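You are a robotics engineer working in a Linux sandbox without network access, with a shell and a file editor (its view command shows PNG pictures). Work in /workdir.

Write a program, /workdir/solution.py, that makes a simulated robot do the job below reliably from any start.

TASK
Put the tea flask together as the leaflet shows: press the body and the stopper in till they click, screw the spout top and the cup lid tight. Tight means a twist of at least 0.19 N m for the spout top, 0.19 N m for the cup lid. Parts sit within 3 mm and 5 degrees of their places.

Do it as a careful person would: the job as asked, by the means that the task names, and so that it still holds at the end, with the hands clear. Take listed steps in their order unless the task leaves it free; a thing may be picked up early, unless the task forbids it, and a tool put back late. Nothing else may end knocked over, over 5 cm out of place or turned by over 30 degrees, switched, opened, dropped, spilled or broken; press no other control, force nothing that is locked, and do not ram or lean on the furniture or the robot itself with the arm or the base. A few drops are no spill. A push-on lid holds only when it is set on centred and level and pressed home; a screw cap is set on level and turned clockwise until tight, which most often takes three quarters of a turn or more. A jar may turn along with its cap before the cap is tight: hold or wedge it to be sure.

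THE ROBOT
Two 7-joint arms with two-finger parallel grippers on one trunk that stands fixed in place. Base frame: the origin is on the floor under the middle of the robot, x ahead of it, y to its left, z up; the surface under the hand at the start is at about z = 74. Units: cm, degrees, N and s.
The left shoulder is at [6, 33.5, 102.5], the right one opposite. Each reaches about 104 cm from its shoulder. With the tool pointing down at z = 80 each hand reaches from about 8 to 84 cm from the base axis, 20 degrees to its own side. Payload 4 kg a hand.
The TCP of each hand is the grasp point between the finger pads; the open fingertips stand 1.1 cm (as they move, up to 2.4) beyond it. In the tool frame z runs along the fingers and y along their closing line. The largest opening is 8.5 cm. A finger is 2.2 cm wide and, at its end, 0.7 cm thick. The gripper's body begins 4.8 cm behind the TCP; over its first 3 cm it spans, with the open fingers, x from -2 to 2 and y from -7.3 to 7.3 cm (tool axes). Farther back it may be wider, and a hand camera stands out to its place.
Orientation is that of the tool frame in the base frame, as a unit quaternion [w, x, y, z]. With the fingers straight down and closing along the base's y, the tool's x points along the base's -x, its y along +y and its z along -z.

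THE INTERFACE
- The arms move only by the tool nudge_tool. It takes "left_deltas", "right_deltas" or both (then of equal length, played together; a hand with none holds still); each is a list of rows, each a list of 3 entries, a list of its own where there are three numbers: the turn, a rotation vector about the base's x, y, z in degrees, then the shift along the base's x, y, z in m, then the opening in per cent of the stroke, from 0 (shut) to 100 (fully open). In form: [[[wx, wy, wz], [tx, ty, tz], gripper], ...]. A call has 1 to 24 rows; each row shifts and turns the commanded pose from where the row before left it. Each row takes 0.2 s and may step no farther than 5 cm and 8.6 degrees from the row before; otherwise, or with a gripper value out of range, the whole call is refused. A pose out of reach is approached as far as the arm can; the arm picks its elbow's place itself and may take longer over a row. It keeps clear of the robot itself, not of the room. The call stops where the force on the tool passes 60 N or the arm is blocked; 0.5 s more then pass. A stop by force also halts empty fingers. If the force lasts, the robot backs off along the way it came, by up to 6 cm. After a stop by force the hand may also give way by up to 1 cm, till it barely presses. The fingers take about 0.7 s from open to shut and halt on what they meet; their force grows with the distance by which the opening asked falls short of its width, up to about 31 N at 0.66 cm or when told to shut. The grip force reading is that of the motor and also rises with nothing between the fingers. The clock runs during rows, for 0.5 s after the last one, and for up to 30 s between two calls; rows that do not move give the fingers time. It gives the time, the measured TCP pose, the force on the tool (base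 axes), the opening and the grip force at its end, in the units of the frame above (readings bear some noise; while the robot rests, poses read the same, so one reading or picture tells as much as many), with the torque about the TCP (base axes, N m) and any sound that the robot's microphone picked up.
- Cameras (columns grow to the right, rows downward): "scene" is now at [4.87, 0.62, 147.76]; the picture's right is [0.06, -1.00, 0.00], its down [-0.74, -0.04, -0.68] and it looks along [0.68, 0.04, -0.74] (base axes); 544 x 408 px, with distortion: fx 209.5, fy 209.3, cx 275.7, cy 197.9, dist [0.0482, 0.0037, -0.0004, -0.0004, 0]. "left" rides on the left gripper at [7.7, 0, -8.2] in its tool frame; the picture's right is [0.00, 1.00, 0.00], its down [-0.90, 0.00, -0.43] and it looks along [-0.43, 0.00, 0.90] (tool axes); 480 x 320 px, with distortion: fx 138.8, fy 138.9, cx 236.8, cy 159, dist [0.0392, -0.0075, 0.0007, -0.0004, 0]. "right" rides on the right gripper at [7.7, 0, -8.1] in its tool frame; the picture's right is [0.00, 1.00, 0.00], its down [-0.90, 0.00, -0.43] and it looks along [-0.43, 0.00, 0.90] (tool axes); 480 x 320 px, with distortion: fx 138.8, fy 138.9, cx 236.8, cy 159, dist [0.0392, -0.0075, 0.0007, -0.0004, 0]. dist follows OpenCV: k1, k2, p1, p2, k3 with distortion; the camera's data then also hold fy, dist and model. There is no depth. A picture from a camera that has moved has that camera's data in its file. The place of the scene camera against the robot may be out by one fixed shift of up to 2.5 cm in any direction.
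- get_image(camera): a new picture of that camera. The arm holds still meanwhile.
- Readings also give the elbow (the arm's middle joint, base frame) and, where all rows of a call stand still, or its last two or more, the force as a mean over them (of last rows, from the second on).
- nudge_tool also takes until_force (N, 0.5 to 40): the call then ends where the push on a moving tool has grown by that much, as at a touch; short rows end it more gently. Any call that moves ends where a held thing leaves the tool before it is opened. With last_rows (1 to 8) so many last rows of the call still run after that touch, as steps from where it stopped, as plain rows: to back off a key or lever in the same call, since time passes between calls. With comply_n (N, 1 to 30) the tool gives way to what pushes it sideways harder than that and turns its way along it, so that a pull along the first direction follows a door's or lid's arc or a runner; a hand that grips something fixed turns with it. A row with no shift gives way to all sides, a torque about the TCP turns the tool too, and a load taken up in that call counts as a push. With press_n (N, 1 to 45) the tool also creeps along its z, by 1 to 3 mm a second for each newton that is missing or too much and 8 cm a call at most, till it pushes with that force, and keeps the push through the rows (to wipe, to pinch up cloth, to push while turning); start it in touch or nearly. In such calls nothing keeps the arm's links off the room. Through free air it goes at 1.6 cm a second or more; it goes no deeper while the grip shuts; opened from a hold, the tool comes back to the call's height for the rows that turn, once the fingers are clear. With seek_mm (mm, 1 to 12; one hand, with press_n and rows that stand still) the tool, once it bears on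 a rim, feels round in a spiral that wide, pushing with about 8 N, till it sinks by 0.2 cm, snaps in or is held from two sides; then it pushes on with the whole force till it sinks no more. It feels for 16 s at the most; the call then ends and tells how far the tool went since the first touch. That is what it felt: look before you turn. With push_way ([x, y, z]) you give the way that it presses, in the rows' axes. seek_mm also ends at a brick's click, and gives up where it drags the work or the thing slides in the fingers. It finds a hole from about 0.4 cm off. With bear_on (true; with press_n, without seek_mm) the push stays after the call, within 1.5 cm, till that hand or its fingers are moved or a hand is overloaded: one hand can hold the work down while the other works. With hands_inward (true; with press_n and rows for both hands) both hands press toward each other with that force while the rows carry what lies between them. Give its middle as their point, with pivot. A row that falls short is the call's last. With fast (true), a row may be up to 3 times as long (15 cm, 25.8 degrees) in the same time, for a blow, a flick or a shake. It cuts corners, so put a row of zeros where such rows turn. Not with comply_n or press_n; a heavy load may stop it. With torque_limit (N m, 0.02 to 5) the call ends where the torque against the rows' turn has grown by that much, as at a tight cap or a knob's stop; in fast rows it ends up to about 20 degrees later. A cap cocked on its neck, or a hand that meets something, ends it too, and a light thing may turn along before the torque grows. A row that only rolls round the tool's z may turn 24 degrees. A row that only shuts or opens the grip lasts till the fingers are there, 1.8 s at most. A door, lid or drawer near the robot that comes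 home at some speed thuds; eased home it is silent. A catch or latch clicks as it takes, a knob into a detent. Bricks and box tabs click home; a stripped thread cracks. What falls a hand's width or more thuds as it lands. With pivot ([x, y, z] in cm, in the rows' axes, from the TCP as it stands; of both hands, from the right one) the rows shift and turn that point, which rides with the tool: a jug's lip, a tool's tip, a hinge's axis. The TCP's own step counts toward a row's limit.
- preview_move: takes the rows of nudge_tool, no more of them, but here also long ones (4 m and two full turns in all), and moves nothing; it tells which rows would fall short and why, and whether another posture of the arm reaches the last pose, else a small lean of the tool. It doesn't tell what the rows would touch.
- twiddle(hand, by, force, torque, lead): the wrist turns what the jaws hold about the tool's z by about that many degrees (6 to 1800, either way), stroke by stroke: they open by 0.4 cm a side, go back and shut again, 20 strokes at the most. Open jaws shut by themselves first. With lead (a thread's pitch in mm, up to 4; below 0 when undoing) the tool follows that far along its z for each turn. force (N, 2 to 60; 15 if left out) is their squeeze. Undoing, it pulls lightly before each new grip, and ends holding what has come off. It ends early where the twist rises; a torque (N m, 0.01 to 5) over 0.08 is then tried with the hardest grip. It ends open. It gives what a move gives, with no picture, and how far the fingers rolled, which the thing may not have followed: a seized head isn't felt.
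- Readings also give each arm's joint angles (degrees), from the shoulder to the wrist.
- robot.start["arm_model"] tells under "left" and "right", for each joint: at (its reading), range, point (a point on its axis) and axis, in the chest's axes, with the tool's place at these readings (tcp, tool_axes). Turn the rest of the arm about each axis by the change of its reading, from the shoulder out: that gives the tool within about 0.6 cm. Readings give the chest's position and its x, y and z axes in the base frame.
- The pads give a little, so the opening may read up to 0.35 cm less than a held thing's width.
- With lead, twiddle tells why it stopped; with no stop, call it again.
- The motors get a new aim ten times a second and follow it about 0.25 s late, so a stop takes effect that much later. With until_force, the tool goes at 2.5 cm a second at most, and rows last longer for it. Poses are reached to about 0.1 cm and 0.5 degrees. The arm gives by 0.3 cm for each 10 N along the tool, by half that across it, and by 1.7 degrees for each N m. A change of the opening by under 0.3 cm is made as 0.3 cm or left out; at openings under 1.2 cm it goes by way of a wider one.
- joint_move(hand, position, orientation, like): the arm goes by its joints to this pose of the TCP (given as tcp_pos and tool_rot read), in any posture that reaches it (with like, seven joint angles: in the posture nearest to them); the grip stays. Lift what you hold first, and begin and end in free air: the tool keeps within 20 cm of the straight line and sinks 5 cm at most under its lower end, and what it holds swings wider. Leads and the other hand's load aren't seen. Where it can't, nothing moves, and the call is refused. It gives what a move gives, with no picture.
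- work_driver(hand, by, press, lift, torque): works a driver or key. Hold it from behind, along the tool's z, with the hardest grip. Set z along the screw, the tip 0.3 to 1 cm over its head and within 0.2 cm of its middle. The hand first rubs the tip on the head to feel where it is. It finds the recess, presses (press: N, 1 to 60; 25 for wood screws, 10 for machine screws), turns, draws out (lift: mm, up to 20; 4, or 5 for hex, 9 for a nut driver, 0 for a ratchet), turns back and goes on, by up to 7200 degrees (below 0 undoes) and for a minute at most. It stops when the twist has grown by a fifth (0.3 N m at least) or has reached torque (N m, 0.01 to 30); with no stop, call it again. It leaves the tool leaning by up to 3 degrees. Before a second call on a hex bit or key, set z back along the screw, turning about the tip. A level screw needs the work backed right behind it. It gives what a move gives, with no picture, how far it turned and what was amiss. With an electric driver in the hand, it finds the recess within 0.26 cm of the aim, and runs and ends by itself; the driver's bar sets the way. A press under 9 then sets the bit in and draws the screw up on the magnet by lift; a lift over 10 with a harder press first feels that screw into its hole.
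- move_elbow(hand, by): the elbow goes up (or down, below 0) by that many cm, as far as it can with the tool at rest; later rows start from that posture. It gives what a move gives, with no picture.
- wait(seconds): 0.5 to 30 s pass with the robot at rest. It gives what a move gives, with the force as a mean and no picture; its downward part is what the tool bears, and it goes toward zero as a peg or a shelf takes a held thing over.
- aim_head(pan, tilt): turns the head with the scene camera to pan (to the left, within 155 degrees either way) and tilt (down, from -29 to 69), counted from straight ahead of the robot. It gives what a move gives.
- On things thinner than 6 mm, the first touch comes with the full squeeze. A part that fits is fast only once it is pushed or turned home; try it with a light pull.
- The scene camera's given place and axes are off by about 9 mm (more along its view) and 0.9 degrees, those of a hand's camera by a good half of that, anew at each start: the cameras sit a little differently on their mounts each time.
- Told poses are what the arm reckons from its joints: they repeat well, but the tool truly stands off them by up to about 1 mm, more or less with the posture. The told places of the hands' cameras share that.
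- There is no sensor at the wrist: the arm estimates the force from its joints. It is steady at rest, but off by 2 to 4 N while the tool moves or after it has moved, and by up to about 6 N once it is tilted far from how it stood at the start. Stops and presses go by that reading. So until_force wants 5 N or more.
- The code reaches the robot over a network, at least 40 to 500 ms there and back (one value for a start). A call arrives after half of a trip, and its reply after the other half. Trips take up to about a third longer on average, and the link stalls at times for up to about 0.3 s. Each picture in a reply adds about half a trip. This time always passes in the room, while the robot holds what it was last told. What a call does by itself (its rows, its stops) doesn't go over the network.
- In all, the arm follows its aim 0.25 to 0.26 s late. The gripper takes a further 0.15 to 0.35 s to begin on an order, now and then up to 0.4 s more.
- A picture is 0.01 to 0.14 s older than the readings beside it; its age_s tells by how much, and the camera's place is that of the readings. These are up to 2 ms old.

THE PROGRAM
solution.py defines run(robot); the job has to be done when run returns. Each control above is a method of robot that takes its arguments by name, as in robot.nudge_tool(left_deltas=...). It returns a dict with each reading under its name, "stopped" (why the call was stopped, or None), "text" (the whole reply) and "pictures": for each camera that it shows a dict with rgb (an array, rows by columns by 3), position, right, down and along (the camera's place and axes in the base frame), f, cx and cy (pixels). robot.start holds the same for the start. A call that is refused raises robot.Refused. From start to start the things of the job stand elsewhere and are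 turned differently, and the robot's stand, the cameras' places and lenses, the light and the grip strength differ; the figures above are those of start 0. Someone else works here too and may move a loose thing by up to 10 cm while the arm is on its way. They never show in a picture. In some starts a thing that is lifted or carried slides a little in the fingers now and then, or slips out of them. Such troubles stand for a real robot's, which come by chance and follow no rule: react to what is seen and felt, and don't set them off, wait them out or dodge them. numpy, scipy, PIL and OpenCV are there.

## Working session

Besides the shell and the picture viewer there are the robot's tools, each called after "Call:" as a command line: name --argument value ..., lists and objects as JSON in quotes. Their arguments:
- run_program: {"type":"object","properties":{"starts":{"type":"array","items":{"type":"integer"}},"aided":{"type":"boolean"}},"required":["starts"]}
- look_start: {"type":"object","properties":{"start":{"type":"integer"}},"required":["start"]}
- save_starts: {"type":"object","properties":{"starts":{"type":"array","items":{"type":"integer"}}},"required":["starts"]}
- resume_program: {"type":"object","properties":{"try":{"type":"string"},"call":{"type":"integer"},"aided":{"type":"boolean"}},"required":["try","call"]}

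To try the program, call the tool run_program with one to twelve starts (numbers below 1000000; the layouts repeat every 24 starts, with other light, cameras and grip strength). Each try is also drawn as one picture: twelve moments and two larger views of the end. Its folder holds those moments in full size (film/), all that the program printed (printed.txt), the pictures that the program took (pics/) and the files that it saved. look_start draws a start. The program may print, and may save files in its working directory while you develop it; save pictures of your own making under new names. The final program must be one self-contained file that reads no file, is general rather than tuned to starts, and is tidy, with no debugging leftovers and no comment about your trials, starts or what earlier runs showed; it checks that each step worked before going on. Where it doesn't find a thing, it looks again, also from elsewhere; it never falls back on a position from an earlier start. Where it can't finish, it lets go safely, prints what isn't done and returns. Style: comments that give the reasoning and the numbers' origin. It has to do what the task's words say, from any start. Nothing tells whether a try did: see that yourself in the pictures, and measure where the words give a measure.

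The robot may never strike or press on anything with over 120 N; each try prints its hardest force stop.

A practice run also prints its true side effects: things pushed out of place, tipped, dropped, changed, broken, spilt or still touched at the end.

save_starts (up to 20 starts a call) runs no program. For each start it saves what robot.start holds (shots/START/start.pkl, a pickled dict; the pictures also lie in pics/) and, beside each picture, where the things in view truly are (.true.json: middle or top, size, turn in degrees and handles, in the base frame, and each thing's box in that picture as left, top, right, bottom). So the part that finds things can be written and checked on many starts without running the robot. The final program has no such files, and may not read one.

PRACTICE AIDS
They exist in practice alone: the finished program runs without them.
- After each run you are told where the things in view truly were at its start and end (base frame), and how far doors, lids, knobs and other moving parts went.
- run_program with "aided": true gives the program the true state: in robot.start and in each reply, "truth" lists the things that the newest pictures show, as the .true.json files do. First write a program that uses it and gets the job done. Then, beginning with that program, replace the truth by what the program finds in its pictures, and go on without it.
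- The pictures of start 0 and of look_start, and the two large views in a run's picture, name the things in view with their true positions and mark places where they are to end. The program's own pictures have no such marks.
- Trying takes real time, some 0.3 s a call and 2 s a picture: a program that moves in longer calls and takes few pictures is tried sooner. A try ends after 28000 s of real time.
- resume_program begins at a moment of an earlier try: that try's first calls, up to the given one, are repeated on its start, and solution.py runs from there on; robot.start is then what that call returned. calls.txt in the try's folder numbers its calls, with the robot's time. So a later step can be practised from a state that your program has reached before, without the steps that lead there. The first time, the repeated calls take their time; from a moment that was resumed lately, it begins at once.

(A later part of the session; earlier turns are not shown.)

```bash
cd /workdir; ls; wc -l src/*; cat src/10_head* src/20_parts*
```

```text
dev
pics
runs
shots
solution.py
src
start0
tmp
  106 src/10_head.py
  222 src/20_parts.py
  405 src/30_vision.py
  156 src/40_arms.py
  250 src/50_plan.py
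  602 src/60_job.py
 1741 total
"""Puts the tea flask together as its leaflet shows.

Every part is a body of revolution of known outline, so it is found and measured by laying that
outline over the pictures. The parts are first set out upright within the left hand's reach. Then
the left hand brings them from above, one by one, while the right hand, held level, watches the
joint from the side and steadies the flask. Units: cm, degrees, N; base frame unless said otherwise.
"""
from collections import namedtuple
from functools import cached_property, lru_cache
from itertools import product

import cv2
import numpy as np
from scipy.optimize import least_squares
from scipy.spatial.transform import Rotation

TABLE = 74.0                    # height of the work top, from the robot's description
ROOM = ((28.0, 100.0), (-54.0, 48.0))      # x and y of the table between its front edge, the wall on
                                           # the left and the other kit on the right
EX, EY, UP = np.eye(3)


class GiveUp(Exception):
    """The job can't be finished."""


class Mishap(Exception):
    """A step went wrong in a way that looking again and retrying can mend."""


# ---------------------------------------------------------------------------------------------
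# Geometry
# ---------------------------------------------------------------------------------------------

def unit(v):
    return v / np.maximum(np.linalg.norm(v, axis=-1, keepdims=True), 1e-9)


def turn(vector):
    """The rotation matrix of a rotation vector in degrees."""
    return Rotation.from_rotvec(np.radians(vector)).as_matrix()


def turn_between(start, end):
    """The rotation vector, in degrees, that takes one orientation to another."""
    return np.degrees(Rotation.from_matrix(end @ start.T).as_rotvec())


def wrap(angle):
    return (angle + 180) % 360 - 180


def ramp(x, zero, one):
    return np.clip((x - zero) / (one - zero), 0, 1)


def grid(xs, ys, z=TABLE):
    return np.stack(np.meshgrid(xs, ys, [z], indexing="ij"), -1).reshape(-1, 3)


def bearing(v):
    return np.degrees(np.arctan2(v[1], v[0]))


def heading(angle):
    return np.array([np.cos(np.radians(angle)), np.sin(np.radians(angle)), 0.0])


def flat(v):
    return np.hypot(v[..., 0], v[..., 1])


def leaning(yaw, tilt=0.0):
    """A part's orientation: its x toward yaw, then its axis tipped over toward that side."""
    return turn(yaw * UP) @ turn(tilt * EY)


def pointing(yaw, pitch=0.0):
    """A tool orientation: fingers down, camera toward yaw, then the fingers swung that way."""
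    return turn(yaw * UP) @ turn(-pitch * EY) @ turn(180 * EX)


class Pose(namedtuple("Pose", "p R")):
    """A position and a rotation matrix."""

    def __matmul__(self, other):
        return Pose(self.p + self.R @ other.p, self.R @ other.R)

    def inverse(self):
        return Pose(-self.R.T @ self.p, self.R.T)

    def world(self, points):
        return self.p + points @ self.R.T

    def local(self, points):
        return (points - self.p) @ self.R

    def shifted(self, by):
        return Pose(self.p + by, self.R)

    @property
    def tilt(self):
        """The angle of the z axis from straight up."""
        return np.degrees(np.arccos(np.clip(self.R[2, 2], -1, 1)))


# ---------------------------------------------------------------------------------------------
# The parts
# ---------------------------------------------------------------------------------------------

BLUE, CORK, ORANGE, RED, BLACK, STEEL, HOLLOW, PEACH, CREAM, TAN, GROUND = range(11)


class Part:
    """A body of revolution, its origin in the middle of its underside.

    outlines: closed, anticlockwise lists of (radius, height, material of the face that begins
    there). reach: the fingertips come down to that height on it. tilts: the angles of its axis at
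    which it can rest on the table. loop: points along anything that sticks out of it."""

    def __init__(self, name, outlines, reach, tilts, loop=np.zeros((0, 3))):
        self.name, self.reach, self.tilts, self.loop = name, reach, tilts, loop
        self.outlines = [np.array(outline, float) for outline in outlines]
        table = np.vstack(self.outlines)
        self.corner, self.material = table[:, :2], table[:, 2].astype(int)
        self.run = np.vstack([np.roll(o, -1, 0) for o in self.outlines])[:, :2] - self.corner
        self.normal = unit(self.run[:, ::-1] * [1, -1])
        self.previous = np.concatenate([np.roll(rows, 1) for rows in np.split(
            np.arange(len(table)), np.cumsum([len(o) for o in self.outlines])[:-1])])
        self.radius, self.height = self.corner.max(0)
        self.middle = self.height / 2 * UP
        self.hull = np.vstack([loop] + [r * heading(angle) + z * UP for r, z in self.corner
                                        for angle in range(0, 360, 30)])

    def orientations(self, tilt):
        return [leaning(yaw, tilt) for yaw in (range(0, 360, 15) if tilt % 180 else [0])]

    def width(self, low, high):
        """Its greatest width between two heights."""
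        z0, z1 = self.corner[:, 1], self.corner[:, 1] + self.run[:, 1]
        return 2 * self.corner[(np.maximum(z0, z1) > low) & (np.minimum(z0, z1) < high), 0].max()

    def grip(self, pose, R):
        """The pose in which a tool with orientation R grips it, and its width there.

        Its axis passes through the pads 1 cm from their tips, and they go as far along it as they
        may: from above to its reach, from below to just past its middle."""
        axis = pose.R[:, 2]
        tips = np.array([[-1.1, 0, 1.0], [1.1, 0, 1.0]]) @ R.T
        if axis @ R[:, 2] < 0.1:
            width, along = self.width(self.reach, np.inf), self.reach - (tips @ axis).min()
        else:
            end = min(self.height - 0.15, max(2.5, 0.55 * self.height))
            width, along = self.width(0, end), end - (tips @ axis).max()
        centre = pose.p + along * axis
        centre[2] = max(centre[2], TABLE + 0.15 - tips[:, 2].min())
        return Pose(centre - (fingertip(width) - 1.0) * R[:, 2], R), width

    def footprints(self, pose):
        """Rows of (x, y, x, y, radius, top): strips with round ends that cover it from above."""
        inset = min(0.4 * self.radius, self.height / 2)
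        ends = pose.world(np.outer([inset, self.height - inset], UP))
        top = pose.world(self.hull)[:, 2].max()
        rows = [[*ends[0, :2], *ends[1, :2], self.radius, top]]
        if len(self.loop):
            rows.append([*ends[0, :2], *pose.world(self.loop.mean(0))[:2], 1.3, top])
        return rows

    def resting(self, where, R):
        """The pose with that orientation in which it rests on the table, its middle over where."""
        offset, tilt = R @ self.middle, np.arccos(np.clip(R[2, 2], -1, 1))
        lowest = (self.corner @ [-np.sin(tilt), np.cos(tilt)]).min()
        return Pose(np.array([where[0] - offset[0], where[1] - offset[1], TABLE - lowest]), R)

    def cast(self, pose, eye, rays):
        """Distance to the first face that each ray meets (inf if none), and its material."""
        o, d = pose.local(eye), (rays @ pose.R)[:, None, :]
        a, b = self.normal.T
        rest = (self.normal * self.corner).sum(1) - b * o[2]     # a face is a*r + b*z = constant
        qa = a * a * flat(d) ** 2 - (b * d[..., 2]) ** 2
        qb = a * a * (d[..., :2] @ o[:2]) + rest * b * d[..., 2]
        qc = a * a * (o[:2] @ o[:2]) - rest ** 2
        square = np.where(np.abs(a) < 1e-6, 0.0, qb * qb - qa * qc)
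        with np.errstate(invalid="ignore", divide="ignore"):
            t = (-qb + np.array([-1, 1])[:, None, None] * np.sqrt(square)) / qa
            hit = o + t[..., None] * d
            dr, dz = flat(hit) - self.corner[:, 0], hit[..., 2] - self.corner[:, 1]
            share = (dr * self.run[:, 0] + dz * self.run[:, 1]) / (self.run ** 2).sum(1)
            good = (t > 0) & (share >= 0) & (share <= 1) & (np.abs(dr * a + dz * b) < 1e-3)
        t = np.where(good, t, np.inf).min(0)
        return t.min(1), self.material[t.argmin(1)]

    def edges(self, pose, eye, spacing):
        """Points, tangents and weights along the lines that show as edges from eye. The points
        stand a hair off the surface, so that the face they belong to doesn't hide them."""
        o = pose.local(eye)
        toward, rho = np.arctan2(o[1], o[0]), max(flat(o), 1e-6)
        rows = []

        def add(angle, r, z, outward, around, up, weight):
            c, s = np.cos(angle), np.sin(angle)
            rows.append(np.column_stack(np.broadcast_arrays(
                r * c, r * s, z, outward * c - around * s, outward * s + around * c, up, weight)))

        for i, (r, z) in enumerate(self.corner):
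            before, after = self.normal[self.previous[i]], self.normal[i]
            if r > 0:
                count = int(np.clip(2 * np.pi * r / spacing, 12, 90))
                angle = toward + (np.arange(count) + 0.5) * 2 * np.pi / count
                front = [n[0] * (rho * np.cos(angle - toward) - r) + n[1] * (o[2] - z) > 0
                         for n in (before, after)]
                materials = {self.material[self.previous[i]], self.material[i]}
                # A contour or a change of material always shows; a sharp crease only by shading.
                # The body's peach fades into its cream without an edge.
                inner = 0.3 if before @ after < 0.5 else 0.0
                if len(materials) > 1 and materials != {PEACH, CREAM}:
                    inner = 1.0
                weight = np.where(front[0] != front[1], 1.0, inner * front[0])
                off = 0.008 * unit(before + after)
                add(angle, r + off[0], z + off[1], 0, 1, 0, weight * 2 * np.pi * r / count)
            if after[0] > 0.1:
                cos = (r - after[1] * (o[2] - z) / after[0]) / rho
                length = np.linalg.norm(self.run[i])
                count = int(np.ceil(length / spacing))
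                spots = self.corner[i] + 0.008 * after + np.outer((np.arange(count) + 0.5) / count,
                                                                   self.run[i])
                outward, up = self.run[i] / length
                for side in (-1, 1) if abs(cos) < 1 else ():
                    add(toward + side * np.arccos(cos), *spots.T, outward, 0, up, length / count)
        rows = np.vstack(rows)
        rows = rows[rows[:, 6] > 0]
        points = pose.world(rows[:, :3])
        seen = self.spares(pose, eye, points)
        return points[seen], rows[seen, 3:6] @ pose.R.T, rows[seen, 6]

    def spares(self, pose, eye, points):
        """Whether each point can be seen past this part."""
        return self.cast(pose, eye, unit(points - eye))[0] > np.linalg.norm(points - eye, axis=1) - 0.03


# The outlines were measured in close side views of the parts held in the fingers.
BOOT = Part("boot", [[
    (0, 0, BLUE), (2.9, 0, BLUE), (3.1, 0.2, BLUE), (3.1, 1.6, BLUE), (2.8, 1.6, BLUE),
    (2.68, 1.5, BLUE), (2.68, 0.4, BLUE), (0, 0.4, BLUE)]], 0.3, (0, 90, 180))
BODY = Part("body", [[
    (0, 0, PEACH), (2.4, 0, PEACH), (2.6, 0.2, PEACH), (2.6, 5.0, CREAM), (2.6, 9.6, CREAM),
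    (2.45, 9.8, CREAM), (2.2, 9.8, STEEL), (2.2, 12.3, STEEL), (2.12, 12.4, STEEL),
    (1.95, 12.4, HOLLOW), (1.95, 0.5, HOLLOW), (0, 0.5, STEEL)]], 7.0, (90, 0, 180))
SLEEVE = Part("cork sleeve", [[
    (2.7, 0, CORK), (2.95, 0, CORK), (2.95, 4.8, CORK), (2.7, 4.8, CORK)]], 3.0, (0, 90))
RING = Part("carry ring", [[
    (2.3, 0, ORANGE), (2.7, 0, ORANGE), (2.7, 0.8, ORANGE), (2.3, 0.8, ORANGE)]], 0.15, (0,),
    loop=np.array([heading(a) * [1.55, 1.15, 0] + [4.1, 0, 0.4] for a in range(-100, 101, 20)]))
BASKET = Part("tea basket", [[
    (0, 0, STEEL), (1.5, 0, STEEL), (1.75, 0.25, STEEL), (1.75, 5.2, STEEL), (2.1, 5.2, STEEL),
    (2.1, 6.1, STEEL), (1.5, 6.1, HOLLOW), (1.5, 0.3, HOLLOW), (0, 0.3, STEEL)]], 5.3, (0, 86, 180))
LID = Part("strainer lid", [[
    (0, 0, STEEL), (1.4, 0, STEEL), (1.4, 0.6, STEEL), (1.8, 0.6, STEEL), (1.8, 0.88, STEEL),
    (0.58, 0.88, BLACK), (0.58, 2.05, BLACK), (0, 2.05, BLACK)]], 1.1, (0, 136))
SPOUT = Part("spout top", [[
    (2.33, 0, BLACK), (2.73, 0, BLACK), (2.75, 2.8, BLACK), (2.35, 2.8, BLACK), (2.35, 4.85, BLACK),
    (2.2, 5.0, BLACK), (1.18, 5.0, BLACK), (1.18, 5.6, BLACK), (0.8, 5.6, BLACK), (0.8, 4.4, BLACK),
    (2.25, 4.4, BLACK)]], 1.2, (0, 90, 147))
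STOPPER = Part("stopper", [[
    (0, 0, RED), (0.68, 0, RED), (0.75, 0.08, RED), (0.75, 0.8, RED), (1.2, 0.8, RED),
    (1.2, 1.9, RED), (1.1, 2.0, RED), (0, 2.0, RED)]], 0.95, (0, 90, 180))
CUP = Part("cup lid", [[
    (2.38, 0, STEEL), (2.68, 0, STEEL), (2.74, 0.13, BLACK), (2.72, 1.1, STEEL), (2.7, 4.68, STEEL),
    (2.53, 4.8, TAN), (0, 4.8, TAN), (0, 4.5, HOLLOW), (2.38, 4.5, HOLLOW)]], 2.2, (0, 90, 180))
PARTS = (BOOT, BODY, SLEEVE, RING, BASKET, LID, SPOUT, STOPPER, CUP)      # the leaflet's order

# Heights over the table of a part's underside, which follow from the outlines. mouth: there it
# begins to fit closely on its host. stop: the hand lowers it that far. seat: there it ends.
# The caps stop on their threads, two turns of 0.35 cm above their seats. The sleeve stops where the
# palm nears the neck, and slides the rest of the way.
Joint = namedtuple("Joint", "host mouth stop seat")
JOINTS = {BOOT: Joint(None, 0.0, 0.0, 0.0), BODY: Joint(BOOT, 1.6, 0.4, 0.4),
          SLEEVE: Joint(BODY, 10.2, 4.6, 1.6), RING: Joint(BODY, 12.8, 10.2, 10.2),
          BASKET: Joint(BODY, 12.8, 7.6, 7.6), LID: Joint(BASKET, 13.7, 13.1, 13.1),
          SPOUT: Joint(BODY, 13.7, 11.8, 11.1), STOPPER: Joint(SPOUT, 16.7, 15.9, 15.9),
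          CUP: Joint(SPOUT, 16.1, 14.65, 13.9)}
PRESSED, SCREWED = (BODY, STOPPER), (SPOUT, CUP)


def assembled(parts):
    """These parts in their seats, as one part; it can be gripped like the body."""
    outlines = [part.outlines[0] + [0, JOINTS[part].seat, 0] for part in parts]
    return Part("flask", outlines, JOINTS[BODY].seat + BODY.reach, (0,))


# ---------------------------------------------------------------------------------------------
# The hand's shape
# ---------------------------------------------------------------------------------------------

def fingertip(opening):
    """How far the tips stand beyond the TCP: 1.1 when open, 2.4 when shut, on a 5.75 cm link."""
    return np.sqrt(5.75 ** 2 - (opening / 2 - 0.55) ** 2) - 3.3


def hand_boxes(opening):
    """The hand as boxes (low corner, high corner) in the tool frame, the two pads first; from the
    robot's description and from pictures of one hand taken by the other."""
    h, tip = opening / 2, fingertip(opening)
    finger = [[(-1.1, h, tip - 3.8), (1.1, h + 0.7, tip)],
              [(-0.8, h + 0.7, tip - 3.8), (0.8, h + 1.4, tip - 0.6)],
              [(-1.9, h - 0.1, tip - 5.6), (1.9, h + 3.1, tip - 3.7)],
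              [(-1.9, min(h, 2.0), -9.0), (1.9, 6.1 + 0.28 * h, tip - 5.6)]]
    boxes = []
    for low, high in finger:
        boxes += [[low, high], [(low[0], -high[1], low[2]), (high[0], -low[1], high[2])]]
    return np.array(boxes + [[(-2.0, -4.2, -10.0), (2.0, 4.2, -4.7)],        # palm
                             [(-5.4, -1.6, -11.7), (-2.8, 1.6, -7.9)],       # box on its back
                             [(-3.9, -3.9, -33.0), (3.9, 3.9, -9.9)],        # wrist
                             [(3.5, -4.7, -16.0), (8.0, 4.7, -13.4)],        # the wrist's own visor
                             [(6.1, -1.4, -11.2), (9.3, 1.4, -8.0)]])        # camera




@lru_cache(maxsize=None)
def hand_points(opening, first_box=0):
    """Points at most 2 cm apart on the surface of the hand's boxes, from the given box on."""
    clouds = []
    for low, high in hand_boxes(opening)[first_box:]:
        ticks = [np.linspace(a, b, int(np.ceil((b - a) / 2)) + 1) for a, b in zip(low, high)]
        cloud = np.stack(np.meshgrid(*ticks), -1).reshape(-1, 3)
        clouds.append(cloud[((cloud == low) | (cloud == high)).any(1)])
    return np.vstack(clouds)
```

```bash
cd /workdir; cat src/40_arms*
```

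```text
# ---------------------------------------------------------------------------------------------
# The arms
# ---------------------------------------------------------------------------------------------

UPPER_ARM, FOREARM, HAND = 42.1, 31.4, 30.95       # link lengths, from the robot's arm model
STROKE = 8.5

Load = namedtuple("Load", "part pose width")       # a held part, its pose in the tool frame


def centred(pose):
    """A pose in the tool frame as the closed fingers leave it: its axis midway between them."""
    x, _, z = pose.R[:, 2]
    swing = np.degrees(np.cross(pose.R[:, 2], unit(np.array([x, 0, z]))))
    return Pose(pose.p * [1, 0, 1], turn(swing) @ pose.R)


class Hand:
    """One arm: its readings, its moves, and what it can reach."""

    def __init__(self, robot, side):
        self.robot, self.side = robot, side
        self.sign = 1 if side == "left" else -1
        self.shoulder = np.array([6.0, 33.5 * self.sign, 102.5])
        # At home the fingers lean back, out of the head's view, while the upper arm still leans
        # forward: where that stands upright the shoulder may flip over.
        self.home = Pose(np.array([22.5, 39.0 * self.sign, 91.0]), pointing(0, -30))
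        self.aim, self.load = STROKE, None
        self.read(robot.start)

    def read(self, reply):
        w, x, y, z = reply[self.side + "_tool_rot"]
        self.pose = Pose(np.array(reply[self.side + "_tcp_pos"], float),
                         Rotation.from_quat([x, y, z, w]).as_matrix())
        self.opening = reply[self.side + "_grip_width"]
        self.elbow = np.array(reply[self.side + "_elbow"], float)
        angles = reply[self.side + "_joint angles"]
        self.swivel = abs(angles[2])                 # of the elbow, out of the upright
        self.roll = -self.sign * angles[6]           # anticlockwise, seen from above

    def call(self, control, **arguments):
        try:
            reply = getattr(self.robot, control)(**arguments)
        except self.robot.Refused as refusal:
            raise Mishap(f"the {self.side} arm refused a move: {refusal}") from refusal
        self.read(reply)
        return reply

    def play(self, way, step=4.0, rest=1, **options):
        """Goes through these poses in rows of step cm at most. Returns the last reply.

        The rows start from the measured pose, so the resting rows at the end matter: without them
        the reading lags, and the next move overshoots by as much. The arm's aim moves in whole
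        millimetres, and turns by no less than about half a degree."""
        rows, last, grip = [], self.pose, float(np.clip(100 * self.aim / STROKE, 0, 100))
        for pose in way:
            shift, swing = np.round(pose.p - last.p, 1), turn_between(last.R, pose.R)
            swing *= np.linalg.norm(swing) > 0.4
            count = int(max(np.linalg.norm(shift) / step, np.linalg.norm(swing) / 8.2)) + 1
            rows += count * [[(swing / count).tolist(), (shift / count / 100).tolist(), grip]]
            last = Pose(last.p + shift, turn(swing) @ last.R)
        rows += rest * [[[0, 0, 0], [0, 0, 0], grip]]
        for first in range(0, len(rows), 24):
            reply = self.call("nudge_tool", **{self.side + "_deltas": rows[first:first + 24]}, **options)
            if reply["stopped"]:
                break
        if self.load and self.aim == 0 and not self.holds(self.load.width):
            raise Mishap(f"the {self.load.part.name} slipped out of the fingers")
        return reply

    def move(self, *way, **options):
        """A move that must reach its end."""
        stopped = self.play(way, **options)["stopped"]
        if stopped or np.linalg.norm(self.pose.p - way[-1].p) > 1.0:
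            raise Mishap(f"the {self.side} arm fell short: {stopped}")

    def settle(self, goal):
        """Moves to a pose close by, as nearly as the arm can."""
        for _ in range(3):
            if (np.abs(self.pose.p - goal.p).max() < 0.065
                    and np.linalg.norm(turn_between(self.pose.R, goal.R)) < 0.7):
                break
            self.move(goal, step=2.0)

    def feel_down(self, depth, step, force):
        """Goes straight down that far, or till it is pushed back with a force. Returns what is left."""
        goal = self.pose.shifted(-depth * UP)
        self.play([goal], step, until_force=force)
        return self.pose.p[2] - goal.p[2]

    def swing(self, goal, posture):
        """Goes to a pose by the joints, which can turn the wrist over as rows can't."""
        x, y, z, w = Rotation.from_matrix(goal.R).as_quat().tolist()
        self.call("joint_move", hand=self.side, position=goal.p.tolist(), orientation=[w, x, y, z],
                  like=posture)
        self.move(goal)

    def open(self, opening=STROKE):
        self.aim = min(opening, STROKE)
        self.play([], rest=2)
        self.load = None

    def close(self, width):
        """Shuts the fingers with their whole force, and tells whether they hold something that wide."""
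        self.aim = 0
        self.play([], rest=2)
        return self.holds(width)

    def holds(self, width):
        return -0.45 < self.opening - width < 0.3        # the pads give by up to 0.35 cm

    def boxes(self, own_camera):
        """The arm as frames with boxes in them, without those that its own camera sits in or behind."""
        boxes = hand_boxes(np.clip(self.opening, 0, STROKE))
        if own_camera:
            return [(self.pose, boxes[:-4])]
        wrist = self.pose.p - HAND * self.pose.R[:, 2]
        x, y, z = unit(self.elbow - wrist)
        forearm = Pose(wrist, leaning(bearing([x, y]), np.degrees(np.arccos(z))))
        return [(self.pose, boxes), (forearm, np.array([[(-5, -5, -5), (5, 5, FOREARM + 5)]]))]

    def azimuth(self, spot):
        return bearing(spot - self.shoulder)

    def angles(self, tool):
        """A pose's yaw and pitch, the yaw wound the way in which the wrist has to turn to it."""
        yaw, azimuth = bearing(tool.R[:, 1]) + 90, self.azimuth(tool.p)
        wound = self.roll / 2 if tool is self.pose else 0
        pitch = np.degrees(np.arctan2(tool.R[:, 2] @ heading(yaw), -tool.R[2, 2]))
        return azimuth + wound + wrap(yaw - azimuth - wound), pitch

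    def strain(self, tool):
        """0 for a pose that is easy to hold with the elbow up, rising to infinity at the arm's limits.

        These are the stretched arm, the upright upper arm, the roll's end (175 degrees), the wrist's
        bend (117), and the straight wrist, where small moves make the elbow swing widely."""
        z = tool.R[:, 2]
        reach = tool.p - HAND * z - self.shoulder
        span = np.linalg.norm(reach)
        if not 27 < span < UPPER_ARM + FOREARM - 1.2:
            return np.inf
        way, along = reach / span, (FOREARM ** 2 - UPPER_ARM ** 2 + span ** 2) / (2 * span)
        upward = unit(UP - way[2] * way)
        forearm = along * way - np.sqrt(FOREARM ** 2 - along ** 2) * upward
        upper, forearm = reach - forearm, unit(forearm)
        hinge = unit(np.cross(forearm, z))
        bend, twist = np.degrees(np.arccos(np.clip([forearm @ z, hinge @ np.cross(upward, way)], -1, 1)))
        roll = np.degrees(np.arctan2(np.cross(tool.R[:, 1], hinge) @ z, -hinge @ tool.R[:, 1]))
        if not 10 < bend < 110 or abs(roll) > 152 or twist > 125 or upper[:2] @ unit(way[:2]) < 4:
            return np.inf
        # The arm spares its wrist a far clockwise roll by swinging its elbow to the left: to the wall.
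        if self.side == "left" and (upper[1] > 6 or roll > 80 + 35 * ramp(upper[1], -8, -20)):
            return np.inf
        return ramp(bend, 28, 10) + ramp(abs(roll), 60, 152) + ramp(twist, 60, 125) + ramp(span, 69, 73)
```

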